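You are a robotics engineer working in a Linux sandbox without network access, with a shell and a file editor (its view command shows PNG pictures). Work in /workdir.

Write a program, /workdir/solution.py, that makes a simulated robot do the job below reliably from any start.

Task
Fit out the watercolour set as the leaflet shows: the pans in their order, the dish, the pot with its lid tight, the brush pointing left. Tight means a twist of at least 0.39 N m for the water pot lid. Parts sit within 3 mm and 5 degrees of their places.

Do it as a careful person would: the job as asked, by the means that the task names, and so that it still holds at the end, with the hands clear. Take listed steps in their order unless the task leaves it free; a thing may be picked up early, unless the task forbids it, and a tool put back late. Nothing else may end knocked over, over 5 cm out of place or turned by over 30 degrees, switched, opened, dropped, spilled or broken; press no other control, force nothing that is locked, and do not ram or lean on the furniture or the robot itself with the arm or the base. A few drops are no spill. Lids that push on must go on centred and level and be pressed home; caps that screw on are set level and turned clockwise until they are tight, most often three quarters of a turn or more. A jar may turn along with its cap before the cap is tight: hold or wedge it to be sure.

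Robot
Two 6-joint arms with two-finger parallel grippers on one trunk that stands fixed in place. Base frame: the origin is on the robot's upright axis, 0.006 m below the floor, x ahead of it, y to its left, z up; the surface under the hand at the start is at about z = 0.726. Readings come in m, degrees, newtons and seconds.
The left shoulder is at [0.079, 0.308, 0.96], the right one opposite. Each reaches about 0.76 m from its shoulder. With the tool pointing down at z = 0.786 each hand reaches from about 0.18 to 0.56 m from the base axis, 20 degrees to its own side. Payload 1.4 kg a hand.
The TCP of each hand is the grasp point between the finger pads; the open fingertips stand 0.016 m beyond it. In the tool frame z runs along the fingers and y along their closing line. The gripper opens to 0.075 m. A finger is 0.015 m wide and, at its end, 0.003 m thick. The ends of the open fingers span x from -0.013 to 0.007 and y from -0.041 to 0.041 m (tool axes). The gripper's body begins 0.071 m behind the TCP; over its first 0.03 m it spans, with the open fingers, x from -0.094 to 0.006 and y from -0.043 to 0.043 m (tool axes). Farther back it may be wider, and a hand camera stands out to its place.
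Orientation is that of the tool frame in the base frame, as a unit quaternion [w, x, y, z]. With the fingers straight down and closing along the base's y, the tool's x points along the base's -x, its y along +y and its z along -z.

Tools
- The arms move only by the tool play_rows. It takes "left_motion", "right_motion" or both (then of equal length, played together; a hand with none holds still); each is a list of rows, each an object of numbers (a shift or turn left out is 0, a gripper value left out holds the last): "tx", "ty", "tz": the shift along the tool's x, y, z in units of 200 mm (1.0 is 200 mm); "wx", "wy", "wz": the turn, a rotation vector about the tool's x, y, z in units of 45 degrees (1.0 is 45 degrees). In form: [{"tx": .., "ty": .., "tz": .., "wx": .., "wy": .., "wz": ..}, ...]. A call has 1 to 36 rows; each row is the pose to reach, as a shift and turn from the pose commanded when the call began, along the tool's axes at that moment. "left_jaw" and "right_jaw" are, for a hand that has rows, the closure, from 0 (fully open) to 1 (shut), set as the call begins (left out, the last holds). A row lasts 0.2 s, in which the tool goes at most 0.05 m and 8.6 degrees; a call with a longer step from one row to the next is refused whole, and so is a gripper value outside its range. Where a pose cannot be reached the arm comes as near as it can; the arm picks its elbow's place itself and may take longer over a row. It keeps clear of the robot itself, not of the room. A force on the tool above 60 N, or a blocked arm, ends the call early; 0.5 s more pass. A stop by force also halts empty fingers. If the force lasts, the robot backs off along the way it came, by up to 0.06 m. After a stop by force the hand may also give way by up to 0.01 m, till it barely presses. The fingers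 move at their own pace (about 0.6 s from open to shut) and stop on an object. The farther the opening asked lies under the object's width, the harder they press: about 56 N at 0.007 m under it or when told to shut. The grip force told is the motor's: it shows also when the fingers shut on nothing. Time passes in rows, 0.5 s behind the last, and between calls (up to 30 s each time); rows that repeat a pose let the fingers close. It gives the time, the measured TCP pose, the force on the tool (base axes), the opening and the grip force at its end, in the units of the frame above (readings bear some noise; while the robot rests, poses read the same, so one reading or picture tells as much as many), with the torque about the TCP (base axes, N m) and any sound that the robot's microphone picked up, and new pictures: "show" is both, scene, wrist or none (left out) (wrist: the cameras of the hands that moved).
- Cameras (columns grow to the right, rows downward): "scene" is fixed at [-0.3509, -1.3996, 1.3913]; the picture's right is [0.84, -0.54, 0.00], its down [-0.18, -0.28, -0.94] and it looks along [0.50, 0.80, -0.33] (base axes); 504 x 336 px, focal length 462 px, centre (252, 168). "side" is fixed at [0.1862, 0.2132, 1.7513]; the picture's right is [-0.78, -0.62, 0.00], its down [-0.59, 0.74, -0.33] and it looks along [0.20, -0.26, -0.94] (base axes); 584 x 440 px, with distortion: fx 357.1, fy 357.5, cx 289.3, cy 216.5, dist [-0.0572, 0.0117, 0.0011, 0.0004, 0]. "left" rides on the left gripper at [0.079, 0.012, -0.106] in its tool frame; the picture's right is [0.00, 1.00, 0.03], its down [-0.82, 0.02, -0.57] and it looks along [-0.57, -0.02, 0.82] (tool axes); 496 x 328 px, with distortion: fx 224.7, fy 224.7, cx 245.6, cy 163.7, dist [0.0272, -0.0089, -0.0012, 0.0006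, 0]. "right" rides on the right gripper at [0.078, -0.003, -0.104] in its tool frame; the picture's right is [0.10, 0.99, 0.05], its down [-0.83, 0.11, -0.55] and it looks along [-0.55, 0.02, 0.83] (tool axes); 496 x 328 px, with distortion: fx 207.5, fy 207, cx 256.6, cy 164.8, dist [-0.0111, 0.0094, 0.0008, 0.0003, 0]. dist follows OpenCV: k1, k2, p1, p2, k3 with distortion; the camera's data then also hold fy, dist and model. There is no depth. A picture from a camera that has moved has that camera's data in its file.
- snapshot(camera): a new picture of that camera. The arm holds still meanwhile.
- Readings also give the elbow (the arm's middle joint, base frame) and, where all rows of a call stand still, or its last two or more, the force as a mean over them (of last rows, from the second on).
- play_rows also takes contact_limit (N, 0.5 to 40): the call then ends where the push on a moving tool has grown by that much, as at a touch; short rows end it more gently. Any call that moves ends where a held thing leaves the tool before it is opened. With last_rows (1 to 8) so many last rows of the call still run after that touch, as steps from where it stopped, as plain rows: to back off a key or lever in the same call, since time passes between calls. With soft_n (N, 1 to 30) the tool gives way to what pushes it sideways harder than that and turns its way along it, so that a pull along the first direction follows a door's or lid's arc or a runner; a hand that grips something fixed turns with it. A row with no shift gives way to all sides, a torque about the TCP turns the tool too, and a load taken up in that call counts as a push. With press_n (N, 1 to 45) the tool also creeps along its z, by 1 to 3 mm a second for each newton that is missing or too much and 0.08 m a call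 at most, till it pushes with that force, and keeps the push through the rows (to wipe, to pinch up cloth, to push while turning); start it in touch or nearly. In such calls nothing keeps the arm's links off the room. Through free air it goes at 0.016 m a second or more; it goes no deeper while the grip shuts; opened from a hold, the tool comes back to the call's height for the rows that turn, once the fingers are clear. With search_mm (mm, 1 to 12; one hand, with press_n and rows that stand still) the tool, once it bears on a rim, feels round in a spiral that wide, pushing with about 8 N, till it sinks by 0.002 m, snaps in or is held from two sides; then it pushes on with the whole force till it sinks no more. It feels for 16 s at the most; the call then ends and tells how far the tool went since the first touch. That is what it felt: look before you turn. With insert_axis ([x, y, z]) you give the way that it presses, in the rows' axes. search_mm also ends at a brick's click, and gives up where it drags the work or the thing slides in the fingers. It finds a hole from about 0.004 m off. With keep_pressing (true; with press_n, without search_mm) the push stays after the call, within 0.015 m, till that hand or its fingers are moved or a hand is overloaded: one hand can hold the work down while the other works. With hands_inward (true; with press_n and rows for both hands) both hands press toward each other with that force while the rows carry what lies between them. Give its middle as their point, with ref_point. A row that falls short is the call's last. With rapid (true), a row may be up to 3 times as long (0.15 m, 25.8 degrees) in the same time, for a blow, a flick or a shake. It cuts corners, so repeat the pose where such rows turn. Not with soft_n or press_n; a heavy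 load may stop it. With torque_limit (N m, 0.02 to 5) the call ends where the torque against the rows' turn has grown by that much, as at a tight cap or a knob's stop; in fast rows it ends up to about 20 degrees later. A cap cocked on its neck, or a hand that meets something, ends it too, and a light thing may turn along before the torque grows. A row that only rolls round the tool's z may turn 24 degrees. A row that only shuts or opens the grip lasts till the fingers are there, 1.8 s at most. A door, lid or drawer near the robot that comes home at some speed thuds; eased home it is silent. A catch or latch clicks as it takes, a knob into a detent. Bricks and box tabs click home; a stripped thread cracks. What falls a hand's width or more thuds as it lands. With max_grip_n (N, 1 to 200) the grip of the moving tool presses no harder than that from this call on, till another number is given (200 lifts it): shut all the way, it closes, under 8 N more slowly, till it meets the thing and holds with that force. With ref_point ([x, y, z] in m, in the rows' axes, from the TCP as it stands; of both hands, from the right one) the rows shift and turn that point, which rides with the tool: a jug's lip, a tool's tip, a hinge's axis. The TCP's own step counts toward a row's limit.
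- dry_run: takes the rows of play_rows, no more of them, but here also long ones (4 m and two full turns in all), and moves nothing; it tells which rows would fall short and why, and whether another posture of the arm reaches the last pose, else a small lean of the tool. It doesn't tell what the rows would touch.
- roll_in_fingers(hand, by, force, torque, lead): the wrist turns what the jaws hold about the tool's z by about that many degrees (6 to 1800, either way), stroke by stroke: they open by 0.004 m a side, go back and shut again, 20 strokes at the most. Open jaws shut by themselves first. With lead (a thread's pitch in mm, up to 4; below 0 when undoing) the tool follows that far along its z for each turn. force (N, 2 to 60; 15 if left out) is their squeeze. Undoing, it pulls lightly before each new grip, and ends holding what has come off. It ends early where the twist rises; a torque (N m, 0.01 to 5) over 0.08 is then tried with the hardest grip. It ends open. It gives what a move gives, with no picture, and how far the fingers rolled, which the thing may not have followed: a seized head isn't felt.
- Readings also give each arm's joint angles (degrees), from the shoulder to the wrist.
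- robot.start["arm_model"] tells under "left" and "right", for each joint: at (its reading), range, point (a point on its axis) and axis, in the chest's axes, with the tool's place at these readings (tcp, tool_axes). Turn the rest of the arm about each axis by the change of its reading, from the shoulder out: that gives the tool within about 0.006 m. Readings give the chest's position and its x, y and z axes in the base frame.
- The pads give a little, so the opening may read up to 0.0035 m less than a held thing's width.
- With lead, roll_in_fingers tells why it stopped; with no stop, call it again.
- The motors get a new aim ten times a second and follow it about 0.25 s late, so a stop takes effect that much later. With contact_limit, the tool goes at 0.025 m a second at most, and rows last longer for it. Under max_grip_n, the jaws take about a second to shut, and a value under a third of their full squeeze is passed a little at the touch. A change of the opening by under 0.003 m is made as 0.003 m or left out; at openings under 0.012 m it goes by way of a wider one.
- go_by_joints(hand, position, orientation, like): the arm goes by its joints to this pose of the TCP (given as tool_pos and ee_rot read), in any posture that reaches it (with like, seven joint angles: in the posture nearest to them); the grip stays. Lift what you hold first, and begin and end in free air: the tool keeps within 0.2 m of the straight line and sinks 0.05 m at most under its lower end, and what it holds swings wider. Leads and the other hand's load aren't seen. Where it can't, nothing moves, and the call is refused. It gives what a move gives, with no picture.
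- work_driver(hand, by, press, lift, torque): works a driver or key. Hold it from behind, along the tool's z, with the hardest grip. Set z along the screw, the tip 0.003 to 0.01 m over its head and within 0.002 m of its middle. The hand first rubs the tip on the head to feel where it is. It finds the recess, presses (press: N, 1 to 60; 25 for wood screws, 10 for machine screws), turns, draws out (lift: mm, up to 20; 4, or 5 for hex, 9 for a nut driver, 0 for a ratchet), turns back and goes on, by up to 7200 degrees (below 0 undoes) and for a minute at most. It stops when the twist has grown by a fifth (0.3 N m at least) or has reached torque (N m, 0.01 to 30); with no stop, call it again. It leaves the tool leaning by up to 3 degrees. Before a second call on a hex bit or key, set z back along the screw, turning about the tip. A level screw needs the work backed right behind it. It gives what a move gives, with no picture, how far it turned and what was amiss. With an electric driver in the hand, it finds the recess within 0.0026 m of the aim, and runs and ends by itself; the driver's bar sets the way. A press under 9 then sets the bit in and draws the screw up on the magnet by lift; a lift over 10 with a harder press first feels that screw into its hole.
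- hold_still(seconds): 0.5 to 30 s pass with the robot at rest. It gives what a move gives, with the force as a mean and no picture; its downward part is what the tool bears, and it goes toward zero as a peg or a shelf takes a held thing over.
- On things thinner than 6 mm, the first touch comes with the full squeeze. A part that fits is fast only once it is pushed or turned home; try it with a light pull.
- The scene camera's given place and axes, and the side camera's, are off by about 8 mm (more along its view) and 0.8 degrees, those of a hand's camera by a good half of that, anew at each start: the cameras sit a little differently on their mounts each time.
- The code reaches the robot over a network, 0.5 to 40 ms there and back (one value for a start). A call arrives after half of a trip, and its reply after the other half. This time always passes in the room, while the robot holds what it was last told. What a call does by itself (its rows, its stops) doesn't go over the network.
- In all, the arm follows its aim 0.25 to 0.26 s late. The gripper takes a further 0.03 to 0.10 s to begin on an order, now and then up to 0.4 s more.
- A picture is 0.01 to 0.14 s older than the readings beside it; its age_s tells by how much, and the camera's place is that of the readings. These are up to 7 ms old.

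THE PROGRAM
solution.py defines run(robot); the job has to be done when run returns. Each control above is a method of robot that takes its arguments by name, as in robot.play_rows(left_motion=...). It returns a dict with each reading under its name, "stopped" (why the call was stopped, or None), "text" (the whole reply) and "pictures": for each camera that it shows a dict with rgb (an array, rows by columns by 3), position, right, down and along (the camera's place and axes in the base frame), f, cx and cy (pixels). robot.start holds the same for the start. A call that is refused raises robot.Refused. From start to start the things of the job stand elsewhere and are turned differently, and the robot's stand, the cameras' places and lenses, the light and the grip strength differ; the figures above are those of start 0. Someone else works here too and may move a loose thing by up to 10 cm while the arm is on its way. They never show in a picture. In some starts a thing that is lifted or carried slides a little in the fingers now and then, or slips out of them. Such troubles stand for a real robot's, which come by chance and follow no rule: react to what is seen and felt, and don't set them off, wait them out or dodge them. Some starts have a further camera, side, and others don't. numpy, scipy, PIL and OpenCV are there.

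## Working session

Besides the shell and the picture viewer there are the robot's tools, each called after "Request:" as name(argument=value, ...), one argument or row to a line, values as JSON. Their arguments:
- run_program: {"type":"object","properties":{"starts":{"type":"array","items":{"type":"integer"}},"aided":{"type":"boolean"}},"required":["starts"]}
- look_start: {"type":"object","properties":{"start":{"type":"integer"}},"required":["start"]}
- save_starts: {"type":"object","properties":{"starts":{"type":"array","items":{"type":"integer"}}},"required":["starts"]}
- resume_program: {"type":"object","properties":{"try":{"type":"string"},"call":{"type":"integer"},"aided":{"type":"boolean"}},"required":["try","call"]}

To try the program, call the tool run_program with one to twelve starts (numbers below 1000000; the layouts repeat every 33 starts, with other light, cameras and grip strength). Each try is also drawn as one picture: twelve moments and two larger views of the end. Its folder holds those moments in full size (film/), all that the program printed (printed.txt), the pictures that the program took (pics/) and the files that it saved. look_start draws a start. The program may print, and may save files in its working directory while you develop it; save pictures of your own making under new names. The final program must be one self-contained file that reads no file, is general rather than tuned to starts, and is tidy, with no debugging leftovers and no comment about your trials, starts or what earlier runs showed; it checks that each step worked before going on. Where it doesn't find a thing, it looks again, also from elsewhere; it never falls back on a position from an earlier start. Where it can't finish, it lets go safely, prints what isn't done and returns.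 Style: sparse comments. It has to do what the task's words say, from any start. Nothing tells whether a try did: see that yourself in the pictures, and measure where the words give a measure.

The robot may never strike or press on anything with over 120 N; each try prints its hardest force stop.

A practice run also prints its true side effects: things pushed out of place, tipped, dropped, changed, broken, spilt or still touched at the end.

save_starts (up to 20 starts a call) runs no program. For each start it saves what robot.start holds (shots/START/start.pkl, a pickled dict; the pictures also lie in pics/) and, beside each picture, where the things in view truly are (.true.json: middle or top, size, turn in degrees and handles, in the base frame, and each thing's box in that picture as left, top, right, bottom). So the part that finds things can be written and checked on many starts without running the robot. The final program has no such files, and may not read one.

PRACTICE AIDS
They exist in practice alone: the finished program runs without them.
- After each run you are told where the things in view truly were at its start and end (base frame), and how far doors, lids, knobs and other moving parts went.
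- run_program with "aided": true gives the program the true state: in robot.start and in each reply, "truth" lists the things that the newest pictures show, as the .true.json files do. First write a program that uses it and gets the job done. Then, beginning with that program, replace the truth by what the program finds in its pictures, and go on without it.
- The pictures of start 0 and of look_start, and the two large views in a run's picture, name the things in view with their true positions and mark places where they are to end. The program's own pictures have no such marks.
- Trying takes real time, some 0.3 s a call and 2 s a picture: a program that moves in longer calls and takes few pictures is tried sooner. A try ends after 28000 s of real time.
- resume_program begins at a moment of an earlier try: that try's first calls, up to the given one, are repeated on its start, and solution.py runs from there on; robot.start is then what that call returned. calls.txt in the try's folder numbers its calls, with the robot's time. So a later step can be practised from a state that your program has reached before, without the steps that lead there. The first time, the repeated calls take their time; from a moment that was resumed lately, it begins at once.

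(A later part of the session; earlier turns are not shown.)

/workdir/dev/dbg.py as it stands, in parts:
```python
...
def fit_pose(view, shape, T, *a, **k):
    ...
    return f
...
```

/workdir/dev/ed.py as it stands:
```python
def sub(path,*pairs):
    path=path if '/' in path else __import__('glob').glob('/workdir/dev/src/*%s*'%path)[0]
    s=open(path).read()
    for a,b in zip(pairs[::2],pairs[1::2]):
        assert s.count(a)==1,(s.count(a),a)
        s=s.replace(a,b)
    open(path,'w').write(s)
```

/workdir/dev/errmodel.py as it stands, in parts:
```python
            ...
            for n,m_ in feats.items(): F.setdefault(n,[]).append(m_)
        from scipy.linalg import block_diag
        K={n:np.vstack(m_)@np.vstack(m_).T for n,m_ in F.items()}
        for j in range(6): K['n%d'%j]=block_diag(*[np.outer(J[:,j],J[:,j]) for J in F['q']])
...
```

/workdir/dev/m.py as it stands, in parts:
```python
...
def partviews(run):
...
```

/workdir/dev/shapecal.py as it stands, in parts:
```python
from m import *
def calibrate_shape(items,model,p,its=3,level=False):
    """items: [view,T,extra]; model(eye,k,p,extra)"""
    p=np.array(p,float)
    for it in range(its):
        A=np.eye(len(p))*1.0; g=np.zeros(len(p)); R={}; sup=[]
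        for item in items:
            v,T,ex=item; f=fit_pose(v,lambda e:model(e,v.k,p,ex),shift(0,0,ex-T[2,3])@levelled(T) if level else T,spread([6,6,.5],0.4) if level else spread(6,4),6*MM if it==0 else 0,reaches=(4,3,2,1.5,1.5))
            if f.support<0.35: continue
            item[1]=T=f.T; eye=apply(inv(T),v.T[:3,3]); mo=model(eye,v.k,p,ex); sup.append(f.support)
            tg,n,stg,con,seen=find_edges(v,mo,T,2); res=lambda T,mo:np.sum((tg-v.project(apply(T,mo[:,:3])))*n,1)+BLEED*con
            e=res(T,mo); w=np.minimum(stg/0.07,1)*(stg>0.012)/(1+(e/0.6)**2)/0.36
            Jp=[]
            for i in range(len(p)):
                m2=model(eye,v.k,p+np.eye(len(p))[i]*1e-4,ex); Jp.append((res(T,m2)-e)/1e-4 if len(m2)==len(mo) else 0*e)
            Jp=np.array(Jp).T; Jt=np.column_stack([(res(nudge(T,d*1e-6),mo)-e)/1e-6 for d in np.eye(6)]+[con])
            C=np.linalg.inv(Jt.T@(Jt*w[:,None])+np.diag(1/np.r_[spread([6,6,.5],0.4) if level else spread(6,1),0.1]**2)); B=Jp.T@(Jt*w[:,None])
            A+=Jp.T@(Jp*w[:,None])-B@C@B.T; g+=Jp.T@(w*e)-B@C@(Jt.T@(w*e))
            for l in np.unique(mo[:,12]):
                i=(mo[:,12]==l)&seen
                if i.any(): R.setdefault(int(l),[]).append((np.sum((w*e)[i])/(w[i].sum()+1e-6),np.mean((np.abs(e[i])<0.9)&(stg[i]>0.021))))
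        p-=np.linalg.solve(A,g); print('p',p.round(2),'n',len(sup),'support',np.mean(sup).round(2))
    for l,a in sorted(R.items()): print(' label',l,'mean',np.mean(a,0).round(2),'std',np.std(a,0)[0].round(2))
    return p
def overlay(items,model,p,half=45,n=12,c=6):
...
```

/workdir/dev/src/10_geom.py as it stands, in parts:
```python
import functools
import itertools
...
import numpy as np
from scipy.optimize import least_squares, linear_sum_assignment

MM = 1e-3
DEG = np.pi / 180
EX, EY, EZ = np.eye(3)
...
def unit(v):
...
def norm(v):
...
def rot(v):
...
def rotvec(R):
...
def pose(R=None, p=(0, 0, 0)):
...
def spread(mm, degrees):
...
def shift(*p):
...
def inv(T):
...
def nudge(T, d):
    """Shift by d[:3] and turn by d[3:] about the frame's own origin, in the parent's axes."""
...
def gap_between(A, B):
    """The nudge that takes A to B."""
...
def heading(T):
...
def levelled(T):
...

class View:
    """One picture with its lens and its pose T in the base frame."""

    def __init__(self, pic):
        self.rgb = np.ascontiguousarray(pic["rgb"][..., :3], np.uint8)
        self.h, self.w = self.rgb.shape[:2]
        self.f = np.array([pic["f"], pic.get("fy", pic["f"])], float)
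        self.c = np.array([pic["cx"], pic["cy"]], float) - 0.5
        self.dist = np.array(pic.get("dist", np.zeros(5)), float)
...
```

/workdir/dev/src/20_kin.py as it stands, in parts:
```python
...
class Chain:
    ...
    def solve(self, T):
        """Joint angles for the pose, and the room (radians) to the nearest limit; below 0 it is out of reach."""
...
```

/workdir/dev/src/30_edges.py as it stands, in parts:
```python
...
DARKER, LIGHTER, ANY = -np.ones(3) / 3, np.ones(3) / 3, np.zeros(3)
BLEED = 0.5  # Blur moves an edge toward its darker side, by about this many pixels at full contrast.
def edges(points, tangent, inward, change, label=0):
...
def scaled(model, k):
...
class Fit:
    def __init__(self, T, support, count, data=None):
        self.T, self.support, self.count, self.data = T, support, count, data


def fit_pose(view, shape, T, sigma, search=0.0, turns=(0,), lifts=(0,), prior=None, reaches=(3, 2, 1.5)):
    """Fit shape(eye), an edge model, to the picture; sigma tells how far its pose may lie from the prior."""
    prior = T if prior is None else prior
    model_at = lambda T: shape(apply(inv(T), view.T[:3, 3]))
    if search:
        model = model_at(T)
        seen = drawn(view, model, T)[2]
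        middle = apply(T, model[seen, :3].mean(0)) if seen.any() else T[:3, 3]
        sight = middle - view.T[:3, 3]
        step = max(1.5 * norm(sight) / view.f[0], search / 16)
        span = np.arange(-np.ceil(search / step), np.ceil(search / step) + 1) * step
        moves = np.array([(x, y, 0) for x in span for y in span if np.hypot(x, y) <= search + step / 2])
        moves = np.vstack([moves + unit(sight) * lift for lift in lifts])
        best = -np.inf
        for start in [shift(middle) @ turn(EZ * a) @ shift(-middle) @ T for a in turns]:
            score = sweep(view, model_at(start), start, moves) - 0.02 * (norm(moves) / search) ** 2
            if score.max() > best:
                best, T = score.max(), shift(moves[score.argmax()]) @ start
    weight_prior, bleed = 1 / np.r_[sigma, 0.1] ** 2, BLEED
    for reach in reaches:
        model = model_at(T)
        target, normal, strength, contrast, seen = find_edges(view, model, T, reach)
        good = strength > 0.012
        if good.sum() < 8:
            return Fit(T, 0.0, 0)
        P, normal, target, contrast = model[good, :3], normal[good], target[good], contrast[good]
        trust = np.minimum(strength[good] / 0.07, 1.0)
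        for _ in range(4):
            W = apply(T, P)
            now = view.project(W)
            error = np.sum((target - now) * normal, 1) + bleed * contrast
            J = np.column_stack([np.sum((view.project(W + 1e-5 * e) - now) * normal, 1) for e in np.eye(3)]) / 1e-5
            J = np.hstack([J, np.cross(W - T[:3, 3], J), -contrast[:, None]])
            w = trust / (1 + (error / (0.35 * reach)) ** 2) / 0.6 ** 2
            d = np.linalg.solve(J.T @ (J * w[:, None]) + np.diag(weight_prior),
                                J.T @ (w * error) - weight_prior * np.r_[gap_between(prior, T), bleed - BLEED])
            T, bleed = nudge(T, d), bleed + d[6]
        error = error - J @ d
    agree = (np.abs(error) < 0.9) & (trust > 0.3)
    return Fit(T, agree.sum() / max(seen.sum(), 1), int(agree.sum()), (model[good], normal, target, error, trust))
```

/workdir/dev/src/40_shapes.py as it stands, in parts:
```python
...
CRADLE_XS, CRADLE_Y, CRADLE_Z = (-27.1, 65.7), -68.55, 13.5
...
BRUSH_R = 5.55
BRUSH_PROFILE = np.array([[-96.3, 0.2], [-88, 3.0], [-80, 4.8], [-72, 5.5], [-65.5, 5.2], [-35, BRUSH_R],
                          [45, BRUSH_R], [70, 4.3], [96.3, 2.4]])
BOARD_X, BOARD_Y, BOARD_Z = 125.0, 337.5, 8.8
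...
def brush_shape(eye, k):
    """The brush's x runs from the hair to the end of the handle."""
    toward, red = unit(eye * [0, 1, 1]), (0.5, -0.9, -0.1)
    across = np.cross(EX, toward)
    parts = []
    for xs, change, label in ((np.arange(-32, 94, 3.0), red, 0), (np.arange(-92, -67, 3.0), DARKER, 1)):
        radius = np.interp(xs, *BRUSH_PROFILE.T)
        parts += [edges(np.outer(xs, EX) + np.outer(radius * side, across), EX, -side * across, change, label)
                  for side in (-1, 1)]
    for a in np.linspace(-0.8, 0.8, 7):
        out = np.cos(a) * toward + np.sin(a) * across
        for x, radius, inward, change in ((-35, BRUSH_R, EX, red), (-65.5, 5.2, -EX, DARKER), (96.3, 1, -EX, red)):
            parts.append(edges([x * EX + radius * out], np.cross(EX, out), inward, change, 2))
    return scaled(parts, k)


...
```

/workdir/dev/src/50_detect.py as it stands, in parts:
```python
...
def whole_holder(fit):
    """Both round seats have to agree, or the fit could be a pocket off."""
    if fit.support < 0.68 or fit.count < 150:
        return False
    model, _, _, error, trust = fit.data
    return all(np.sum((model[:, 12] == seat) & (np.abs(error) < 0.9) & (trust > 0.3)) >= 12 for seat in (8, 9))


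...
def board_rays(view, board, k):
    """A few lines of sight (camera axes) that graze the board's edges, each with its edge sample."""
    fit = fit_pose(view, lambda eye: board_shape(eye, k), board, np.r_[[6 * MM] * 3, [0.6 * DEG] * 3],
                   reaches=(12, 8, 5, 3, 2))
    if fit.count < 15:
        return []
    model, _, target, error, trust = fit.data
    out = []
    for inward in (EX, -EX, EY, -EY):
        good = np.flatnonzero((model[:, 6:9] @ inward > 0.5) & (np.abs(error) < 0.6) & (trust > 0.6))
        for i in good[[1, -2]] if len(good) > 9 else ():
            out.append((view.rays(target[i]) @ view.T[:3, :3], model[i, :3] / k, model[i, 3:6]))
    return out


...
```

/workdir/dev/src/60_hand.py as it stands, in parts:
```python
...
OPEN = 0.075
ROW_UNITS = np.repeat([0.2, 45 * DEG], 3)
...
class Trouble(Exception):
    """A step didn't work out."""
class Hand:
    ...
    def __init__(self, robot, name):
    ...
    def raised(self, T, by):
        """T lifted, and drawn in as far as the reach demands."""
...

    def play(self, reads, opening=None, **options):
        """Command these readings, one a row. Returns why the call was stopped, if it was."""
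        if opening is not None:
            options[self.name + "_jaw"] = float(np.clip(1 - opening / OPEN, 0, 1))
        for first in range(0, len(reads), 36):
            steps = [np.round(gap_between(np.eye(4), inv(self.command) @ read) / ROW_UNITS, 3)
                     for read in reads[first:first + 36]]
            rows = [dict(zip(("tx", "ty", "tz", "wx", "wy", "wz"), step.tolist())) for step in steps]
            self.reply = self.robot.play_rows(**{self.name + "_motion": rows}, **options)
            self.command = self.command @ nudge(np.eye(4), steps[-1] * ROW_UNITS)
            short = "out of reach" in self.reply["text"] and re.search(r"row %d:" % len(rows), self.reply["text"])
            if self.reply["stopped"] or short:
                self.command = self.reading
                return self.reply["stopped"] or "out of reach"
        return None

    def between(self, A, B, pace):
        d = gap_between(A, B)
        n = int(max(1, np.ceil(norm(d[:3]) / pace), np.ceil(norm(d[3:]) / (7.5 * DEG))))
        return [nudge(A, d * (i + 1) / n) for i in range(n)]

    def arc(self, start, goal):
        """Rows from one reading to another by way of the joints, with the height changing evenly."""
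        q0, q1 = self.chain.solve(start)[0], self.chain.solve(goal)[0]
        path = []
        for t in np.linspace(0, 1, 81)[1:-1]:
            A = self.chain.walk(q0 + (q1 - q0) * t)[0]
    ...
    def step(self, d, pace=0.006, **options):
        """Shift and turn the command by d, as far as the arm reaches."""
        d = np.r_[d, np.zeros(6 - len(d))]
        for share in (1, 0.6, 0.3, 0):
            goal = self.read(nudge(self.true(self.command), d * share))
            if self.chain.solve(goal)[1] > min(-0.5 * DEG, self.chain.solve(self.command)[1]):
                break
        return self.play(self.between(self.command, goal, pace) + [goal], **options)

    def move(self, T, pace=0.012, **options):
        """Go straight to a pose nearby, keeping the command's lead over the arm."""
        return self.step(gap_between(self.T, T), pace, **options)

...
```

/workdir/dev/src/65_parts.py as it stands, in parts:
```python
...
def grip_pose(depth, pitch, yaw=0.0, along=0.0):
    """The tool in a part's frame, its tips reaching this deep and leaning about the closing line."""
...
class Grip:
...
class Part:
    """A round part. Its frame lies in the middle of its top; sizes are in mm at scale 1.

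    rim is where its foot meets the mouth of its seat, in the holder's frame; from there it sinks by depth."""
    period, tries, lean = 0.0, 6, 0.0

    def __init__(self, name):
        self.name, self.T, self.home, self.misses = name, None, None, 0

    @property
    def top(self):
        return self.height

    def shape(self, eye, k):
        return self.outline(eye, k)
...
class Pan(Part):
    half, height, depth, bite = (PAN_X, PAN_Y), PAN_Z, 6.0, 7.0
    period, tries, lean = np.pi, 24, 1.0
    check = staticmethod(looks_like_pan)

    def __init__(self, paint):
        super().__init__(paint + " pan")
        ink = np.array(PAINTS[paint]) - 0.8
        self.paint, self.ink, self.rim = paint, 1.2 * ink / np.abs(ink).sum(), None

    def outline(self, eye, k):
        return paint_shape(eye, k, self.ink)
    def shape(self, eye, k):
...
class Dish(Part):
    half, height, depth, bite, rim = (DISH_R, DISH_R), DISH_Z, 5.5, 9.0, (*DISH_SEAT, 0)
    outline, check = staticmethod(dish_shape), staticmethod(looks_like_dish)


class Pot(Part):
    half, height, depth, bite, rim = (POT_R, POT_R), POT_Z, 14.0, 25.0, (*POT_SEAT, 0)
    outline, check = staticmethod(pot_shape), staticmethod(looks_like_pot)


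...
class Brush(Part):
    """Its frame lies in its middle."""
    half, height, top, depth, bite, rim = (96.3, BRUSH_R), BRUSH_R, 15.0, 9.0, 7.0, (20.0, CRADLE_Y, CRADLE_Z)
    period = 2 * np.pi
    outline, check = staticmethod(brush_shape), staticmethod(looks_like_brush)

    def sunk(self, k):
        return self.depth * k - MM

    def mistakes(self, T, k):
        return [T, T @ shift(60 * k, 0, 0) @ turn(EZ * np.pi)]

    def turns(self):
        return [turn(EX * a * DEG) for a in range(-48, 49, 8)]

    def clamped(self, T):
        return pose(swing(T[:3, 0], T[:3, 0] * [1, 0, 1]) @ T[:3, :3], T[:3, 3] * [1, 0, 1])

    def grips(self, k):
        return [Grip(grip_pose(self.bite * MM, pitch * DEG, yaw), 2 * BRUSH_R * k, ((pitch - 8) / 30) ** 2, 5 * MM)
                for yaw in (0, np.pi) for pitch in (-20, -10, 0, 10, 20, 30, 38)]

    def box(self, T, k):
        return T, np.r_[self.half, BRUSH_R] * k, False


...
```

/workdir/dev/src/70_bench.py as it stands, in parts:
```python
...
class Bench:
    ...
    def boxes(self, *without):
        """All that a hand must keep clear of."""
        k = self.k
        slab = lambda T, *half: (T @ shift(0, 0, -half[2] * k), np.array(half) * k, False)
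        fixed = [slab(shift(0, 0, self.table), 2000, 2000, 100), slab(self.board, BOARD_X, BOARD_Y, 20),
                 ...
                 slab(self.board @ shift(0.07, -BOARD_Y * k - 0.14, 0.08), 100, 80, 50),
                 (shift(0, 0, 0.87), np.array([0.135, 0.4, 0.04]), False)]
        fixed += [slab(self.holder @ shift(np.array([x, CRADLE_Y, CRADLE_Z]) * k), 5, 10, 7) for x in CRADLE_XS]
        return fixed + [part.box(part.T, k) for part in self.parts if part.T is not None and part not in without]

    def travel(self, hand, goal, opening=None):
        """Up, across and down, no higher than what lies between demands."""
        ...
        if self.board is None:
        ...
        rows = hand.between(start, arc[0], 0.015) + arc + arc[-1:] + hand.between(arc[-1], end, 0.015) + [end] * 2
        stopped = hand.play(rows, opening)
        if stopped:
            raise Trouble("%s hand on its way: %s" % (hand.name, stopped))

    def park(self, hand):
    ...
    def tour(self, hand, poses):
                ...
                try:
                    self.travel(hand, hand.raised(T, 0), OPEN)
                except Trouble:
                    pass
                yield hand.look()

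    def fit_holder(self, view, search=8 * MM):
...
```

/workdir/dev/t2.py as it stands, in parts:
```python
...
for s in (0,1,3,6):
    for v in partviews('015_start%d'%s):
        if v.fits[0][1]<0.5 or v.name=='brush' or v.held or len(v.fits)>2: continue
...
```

View /workdir/dev/a.png

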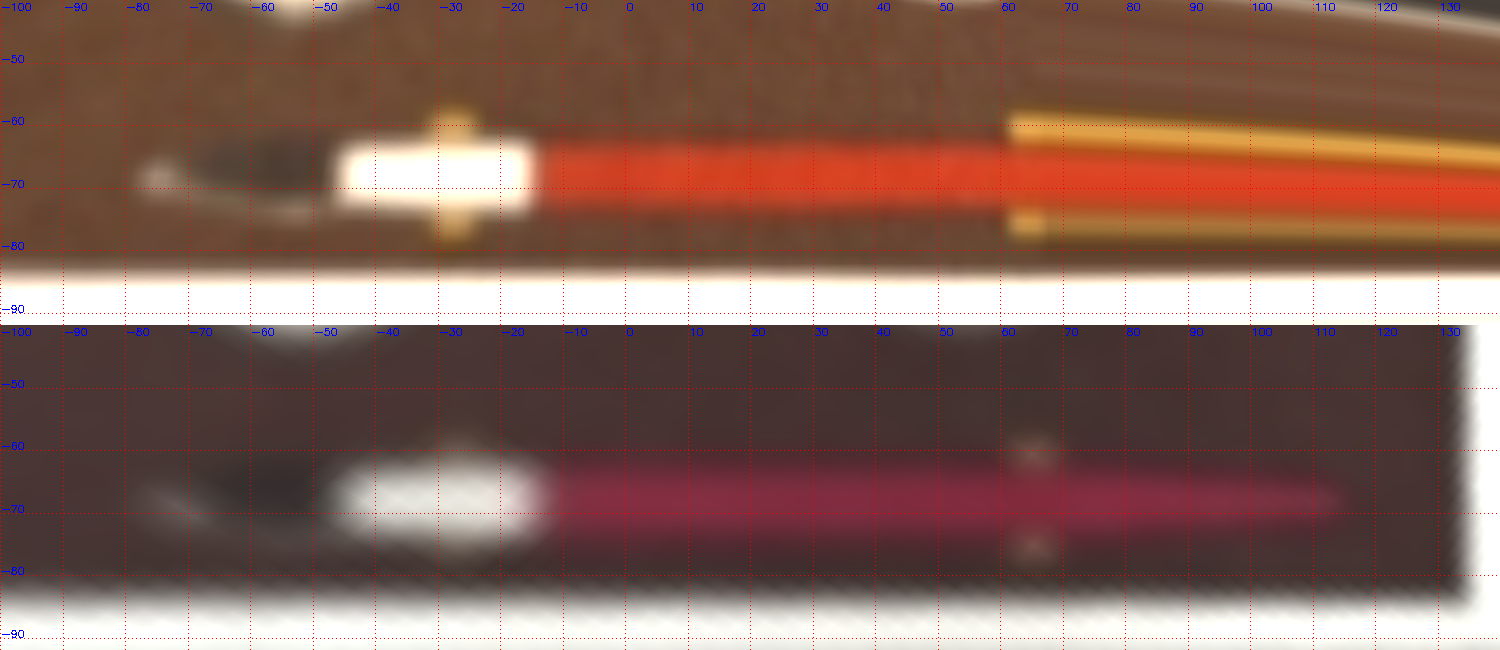

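```bash
cd /workdir/dev && python - <<'E'
from ed import sub
sub('edges','''    def __init__(self, T, support, count, data=None):
        self.T, self.support, self.count, self.data = T, support, count, data
''','''    def __init__(self, T, support=0.0, count=0, closeness=0.0, data=None):
        self.T, self.support, self.count, self.closeness, self.data = T, support, count, closeness, data
''',
'''turns=(0,), lifts=(0,), prior=None, reaches=(3, 2, 1.5)):
    """Fit shape(eye), an edge model, to the picture; sigma tells how far its pose may lie from the prior."""
    prior = T if prior is None else prior
''','''turns=(0,), reaches=(3, 2, 1.5), axes=None):
    """Fit shape(eye), an edge model, to the picture; sigma tells how far it may lie from T, along T's or other axes."""
    prior, axes = T, np.kron(np.eye(3), (T if axes is None else axes)[:3, :3])[:7, :7]
    axes[6, 6] = 1
''',
'''        moves = np.vstack([moves + unit(sight) * lift for lift in lifts])
''','',
'''        sight = middle - view.T[:3, 3]
        step = max(1.5 * norm(sight) / view.f[0], search / 16)''','''        step = max(1.5 * norm(middle - view.T[:3, 3]) / view.f[0], search / 16)''',
'''    weight_prior, bleed = 1 / np.r_[sigma, 0.1] ** 2, BLEED''','''    weight_prior, bleed = axes / np.r_[sigma, 0.1] ** 2 @ axes.T, BLEED''',
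'return Fit(T, 0.0, 0)','return Fit(T)',
'np.diag(weight_prior),','weight_prior,','weight_prior * np.r_','weight_prior @ np.r_',
'''    return Fit(T, agree.sum() / max(seen.sum(), 1), int(agree.sum()), (model[good], normal, target, error, trust))''',
'''    closeness = np.exp(-2 * error[agree] ** 2).sum() / seen.sum()
    return Fit(T, agree.sum() / seen.sum(), int(agree.sum()), closeness, (model[good], target, error, trust))''')
sub('detect','model, _, _, error, trust = fit.data','model, _, error, trust = fit.data','model, _, target, error, trust = fit.data','model, target, error, trust = fit.data')
sub('./shapecal.py','its=3,level=False):','its=3,level=False,sig=None):','spread([6,6,.5],0.4) if level else spread(6,4)','sig if sig is not None else spread([6,6,.5],0.4) if level else spread(6,4)')
E
cat > t.py <<'E'
from shapecal import *
I=[]
for s in (0,1,3,6):
    last=None
    for v in partviews('015_start%d'%s):
        if v.name=='brush' and v.fits[0][1]>0.55 and (last is None or norm(v.T[:3,3]-last)>0.003):
            T=v.fits[0][2]; I.append([v,pose(rot(EZ*heading(T)),T[:3,3]),None]); last=v.T[:3,3]
def brush(eye,k,p,x):
    prof=np.array([[-96.45,0.2],[-88,p[0]],[-80,p[1]],[-72,p[2]],[-65,p[3]],[-35,p[4]],[10,p[5]],[45,p[6]],[70,p[7]],[96.45,p[8]]])
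    toward, red = unit(eye * [0, 1, 1]), (0.5, -0.9, -0.1)
    across = np.cross(EX, toward)
    parts = []
    for xs, change, label in ((np.arange(-32, 30, 3.0), red, 0),(np.arange(31, 94, 3.0), red, 1), (np.arange(-92, -67, 3.0), DARKER, 2)):
        radius = np.interp(xs, *prof.T)
        parts += [edges(np.outer(xs, EX) + np.outer(radius * side, across), EX, -side * across, change, label) for side in (-1, 1)]
    for a in np.linspace(-0.8, 0.8, 7):
        out = np.cos(a) * toward + np.sin(a) * across
        for j,(x, radius, inward, change) in enumerate(((-34.4, p[4], EX, red), (p[9], p[3], -EX, DARKER), (p[10], 1, -EX, red))):
            parts.append(edges([x * EX + radius * out], np.cross(EX, out), inward, change, 3+j))
    return scaled(parts, k)
p=calibrate_shape(I,brush,[3,4.8,5.5,5.2,5.55,5.55,5.55,4.3,2.4,-64.8,96.45],5,sig=spread(4,[.03,1,3])); overlay(I,brush,p,100,10,5)
E
python t.py
```

```text
p [  4.21   5.22   6.09   4.7    5.2    5.5    5.37   4.42   2.36 -65.34  96.39] n 18 support 0.75
p [  4.62   5.41   6.22   4.52   5.04   5.5    5.26   4.53   2.4  -65.69  96.2 ] n 18 support 0.82
p [  4.83   5.51   6.24   4.44   4.95   5.5    5.19   4.57   2.44 -65.84  96.1 ] n 18 support 0.85
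p [  4.93   5.56   6.24   4.44   4.9    5.5    5.17   4.6    2.45 -65.93  96.02] n 18 support 0.86
p [  4.99   5.59   6.23   4.43   4.88   5.5    5.15   4.61   2.44 -65.97  96.  ] n 18 support 0.85
 label 0 mean [0.03 0.82] std 0.1
 label 1 mean [-0.01  0.89] std 0.07
 label 2 mean [0.04 0.81] std 0.5
 label 3 mean [-0.01  0.88] std 0.2
 label 4 mean [-0.02  1.  ] std 0.09
 label 5 mean [0.1  0.37] std 0.24
```

View /workdir/dev/a.png

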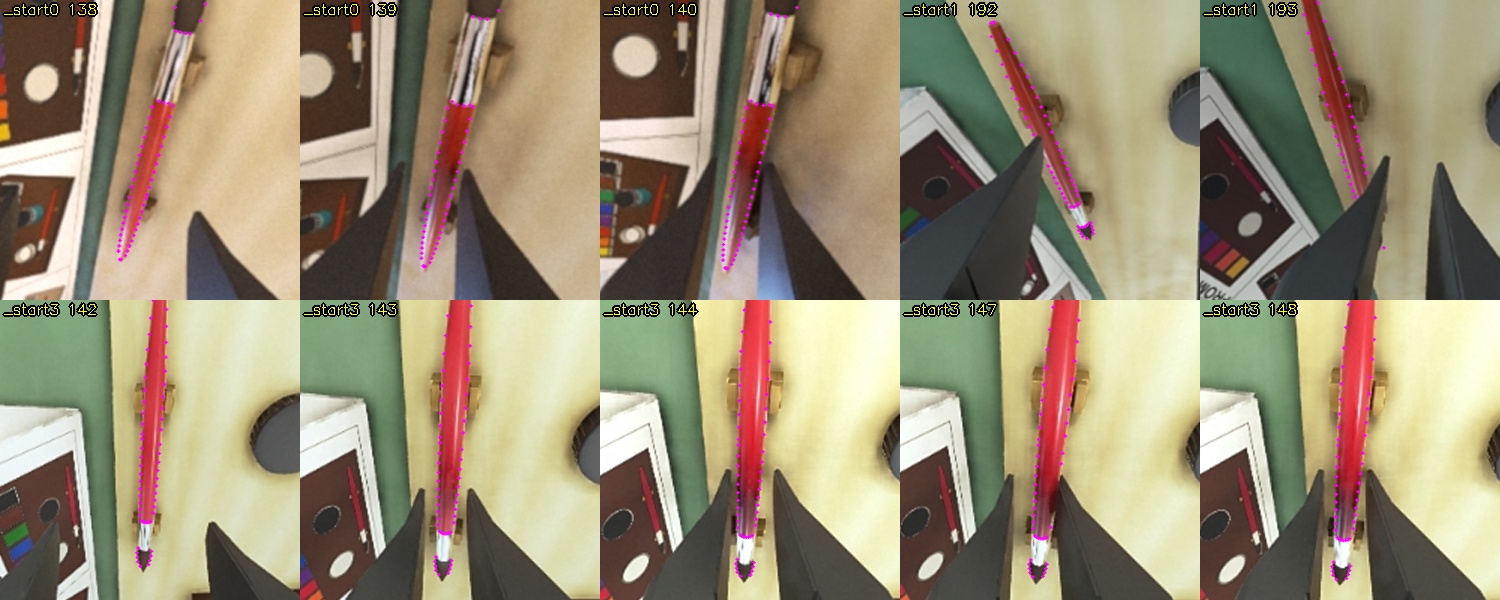

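```bash
cd /workdir/dev && python - <<'E'
from ed import sub
sub('edges',''', axes=None):
    """Fit shape(eye), an edge model, to the picture; sigma tells how far it may lie from T, along T's or other axes."""
    prior, axes = T, np.kron(np.eye(3), (T if axes is None else axes)[:3, :3])[:7, :7]
    axes[6, 6] = 1
''','''):
    """Fit shape(eye), an edge model, to the picture; sigma tells how far its pose may lie from T, in T's axes."""
    prior, axes = T, block_diag(T[:3, :3], T[:3, :3], 1)
''')
sub('geom','from scipy.optimize','from scipy.linalg import block_diag\nfrom scipy.optimize',
'''class View:''','''def to_quaternion(T):
    v = rotvec(T)
    return np.r_[np.cos(norm(v) / 2), unit(v) * np.sin(norm(v) / 2)]


class View:''')
sub('shapes','''[[-96.3, 0.2], [-88, 3.0], [-80, 4.8], [-72, 5.5], [-65.5, 5.2], [-35, BRUSH_R],
                          [45, BRUSH_R], [70, 4.3], [96.3, 2.4]]''','''[[-96.4, 0.2], [-88, 4.2], [-80, 5.4], [-72, 5.9], [-65.5, 4.7], [-34.4, 4.95], [10, 5.5],
                          [45, 5.2], [70, 4.55], [96.4, 2.4]]''',
'((-35, BRUSH_R, EX, red), (-65.5, 5.2, -EX, DARKER), (96.3, 1, -EX, red))','((-34.4, 5, EX, red), (-65.5, 4.7, -EX, DARKER), (96.2, 1, -EX, red))')
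s=open('src/60_hand.py').read(); a=s.index('    def play('); b=s.index('    def between')
s=s[:a]+'''    def play(self, reads, opening=None, **options):
        """Command these readings, one a row."""
        if opening is not None:
            options[self.name + "_jaw"] = float(np.clip(1 - opening / OPEN, 0, 1))
        for first in range(0, len(reads), 36):
            steps = [np.round(gap_between(np.eye(4), inv(self.command) @ read) / ROW_UNITS, 3)
                     for read in reads[first:first + 36]]
            rows = [dict(zip(("tx", "ty", "tz", "wx", "wy", "wz"), step.tolist())) for step in steps]
            self.reply = self.robot.play_rows(**{self.name + "_motion": rows}, **options)
            self.command = self.command @ nudge(np.eye(4), steps[-1] * ROW_UNITS)
            astray = norm(gap_between(self.command, self.reading)[:3]) > 0.02
            why = self.reply["stopped"] or astray and "it fell short"
            if why or "out of reach" in self.reply["text"]:
                self.settle()
            if why:
                raise Trouble("%s hand: %s" % (self.name, why))

    def settle(self):
        """After a move that was cut short, make the commanded pose a known one again."""
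        self.command, like = self.reading, np.zeros(7)
        like[self.chain.used] = self.chain.solve(self.command)[0] / DEG
        with contextlib.suppress(self.robot.Refused):
            self.reply = self.robot.go_by_joints(hand=self.name, position=self.command[:3, 3].tolist(),
                                                 orientation=to_quaternion(self.command).tolist(), like=like.tolist())

'''+s[b:]
open('src/60_hand.py','w').write(s)
sub('hand','return self.play(self.between','self.play(self.between','return self.step(gap','self.step(gap')
sub('geom','import functools','import contextlib\nimport functools')
sub('parts','''    period, tries, lean = 0.0, 6, 0.0
''','''    period, tries, lean = 0.0, 6, 0.0
    play, wobble = np.array([12, 12, 0.03]), 3 * DEG  # how freely a fit may turn it, and the least tilt that shows
''','''    period, tries, lean = np.pi, 24, 1.0
''','''    period, tries, lean, play = np.pi, 24, 1.0, np.array([12, 12, 8])
''','''    outline, check = staticmethod(dish_shape), staticmethod(looks_like_dish)
''','''    outline, check, lean = staticmethod(dish_shape), staticmethod(looks_like_dish), 0.7
''','''    outline, check = staticmethod(pot_shape), staticmethod(looks_like_pot)
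''','''    outline, check, wobble = staticmethod(pot_shape), staticmethod(looks_like_pot), 5 * DEG
''','(96.3, BRUSH_R), BRUSH_R, 15.0, 9.0, 7.0, (20.0, CRADLE_Y, CRADLE_Z)\n    period = 2 * np.pi\n',
'(96.4, BRUSH_R), BRUSH_R, 15.0, 9.0, 7.0, (np.mean(CRADLE_XS), CRADLE_Y, CRADLE_Z)\n    period, play = 2 * np.pi, np.array([0.03, 6, 8])\n',
'''        return [Grip(grip_pose(self.bite * MM, pitch * DEG, yaw), 2 * BRUSH_R * k, ((pitch - 8) / 30) ** 2, 5 * MM)
                for yaw in (0, np.pi) for pitch''','''        """The camera looks down on the ferrule or on the end of the handle."""
        return [Grip(shift(x, 0, 0) @ grip_pose(self.bite * MM, pitch * DEG, yaw), 2 * BRUSH_R * k, ((pitch - 8) / 30) ** 2)
                for yaw, x in ((0, 0), (np.pi, 25 * k)) for pitch''')
sub('bench','''                 (shift(0, 0, 0.87), np.array([0.135, 0.4, 0.04]), False)]
''','''                 (shift(0, 0, self.hands[0].chain.base[2] - 0.16), np.array([0.168, 0.47, 0.1]), False)]
        fixed += [(shift(hand.chain.base), np.array([0.078, 0.078, 0.13]), True) for hand in self.hands]
''','''        stopped = hand.play(rows, opening)
        if stopped:
            raise Trouble("%s hand on its way: %s" % (hand.name, stopped))
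''','''        hand.play(rows, opening)
''','''                try:
                    self.travel(hand, hand.raised(T, 0), OPEN)
                except Trouble:
                    pass
''','''                with contextlib.suppress(Trouble):
                    self.travel(hand, hand.raised(T, 0), None if hand.carried else OPEN)
''')
E
cat > t2.py <<'E'
from m import *
R={}
for s in (0,1,3,6):
    for v in partviews('015_start%d'%s):
        if v.fits[0][1]<0.5 or len(v.fits)>2: continue
        p=Pan(v.name.split()[0]) if 'pan' in v.name else dict(dish=Dish,pot=Pot,brush=Brush)[v.name](v.name)
        if v.name=='dish' and s in (0,6): continue
        sh=lambda e:p.shape(e,v.k); T0=levelled(v.fits[0][2]); row=[]
        for t in (0,5):
            T=pose(rot(v.tool[:3,1]*t*DEG*(-1)**v.i)@T0[:3,:3],T0[:3,3])
            f=fit_pose(v,sh,T,spread(6,p.play*[0,0,1]+.03),4*MM); g=fit_pose(v,sh,f.T,spread(6,p.play),reaches=(5,4,3,2,1.5))
            row+=[f.support,g.closeness-f.closeness,np.arccos(min(1,f.T[:3,2]@g.T[:3,2]))/DEG]
        R.setdefault((v.name.split()[-1],v.held),[]).append(row)
for k,a in sorted(R.items()): print(k,len(a),*[np.percentile(c,[5,50,95]).round(2) for c in np.array(a).T])
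E
python t2.py; cat ../runs/015_start*/notes.txt | awk '$2=="holder"{print int($3*20)/20}' | sort -n | uniq -c | tr '\n' ' '
```

```text
('brush', False) 21 [0.74 0.98 0.99] [-0.23 -0.    0.02] [0.46 1.3  5.3 ] [0.64 0.8  0.92] [-0.02  0.09  0.18] [0.13 3.71 6.71]
('brush', True) 1 [0.95 0.95 0.95] [0.05 0.05 0.05] [2.09 2.09 2.09] [0.77 0.77 0.77] [0.21 0.21 0.21] [6.87 6.87 6.87]
('dish', False) 7 [0.76 0.89 0.99] [0.01 0.02 0.04] [0.48 0.57 1.36] [0.46 0.71 0.79] [0.3  0.33 0.43] [4.42 5.49 6.2 ]
('dish', True) 1 [0.73 0.73 0.73] [0.02 0.02 0.02] [0.89 0.89 0.89] [0.48 0.48 0.48] [0.27 0.27 0.27] [4.12 4.12 4.12]
('pan', False) 167 [0.77 0.99 1.  ] [-0.    0.02  0.07] [0.37 0.99 3.32] [0.57 0.81 0.98] [0.04 0.24 0.38] [2.34 4.92 6.56]
('pan', True) 36 [0.71 0.96 1.  ] [0.   0.03 0.16] [0.47 1.45 3.3 ] [0.61 0.78 0.89] [0.08 0.23 0.37] [2.9  4.71 7.1 ]
('pot', False) 34 [0.81 0.89 0.97] [0.01 0.05 0.07] [0.73 1.46 2.47] [0.43 0.73 0.92] [0.1  0.3  0.48] [2.85 5.04 7.14]
('pot', True) 4 [0.43 0.81 0.84] [-0.    0.04  0.46] [0.18 1.09 3.37] [0.44 0.52 0.81] [0.14 0.4  0.44] [2.09 5.31 6.21]
      2 0.35       1 0.4       1 0.45       3 0.6       6 0.65      18 0.7       3 0.75      45 0.8      33 0.85      31 0.9      60 0.95       2 1 
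```

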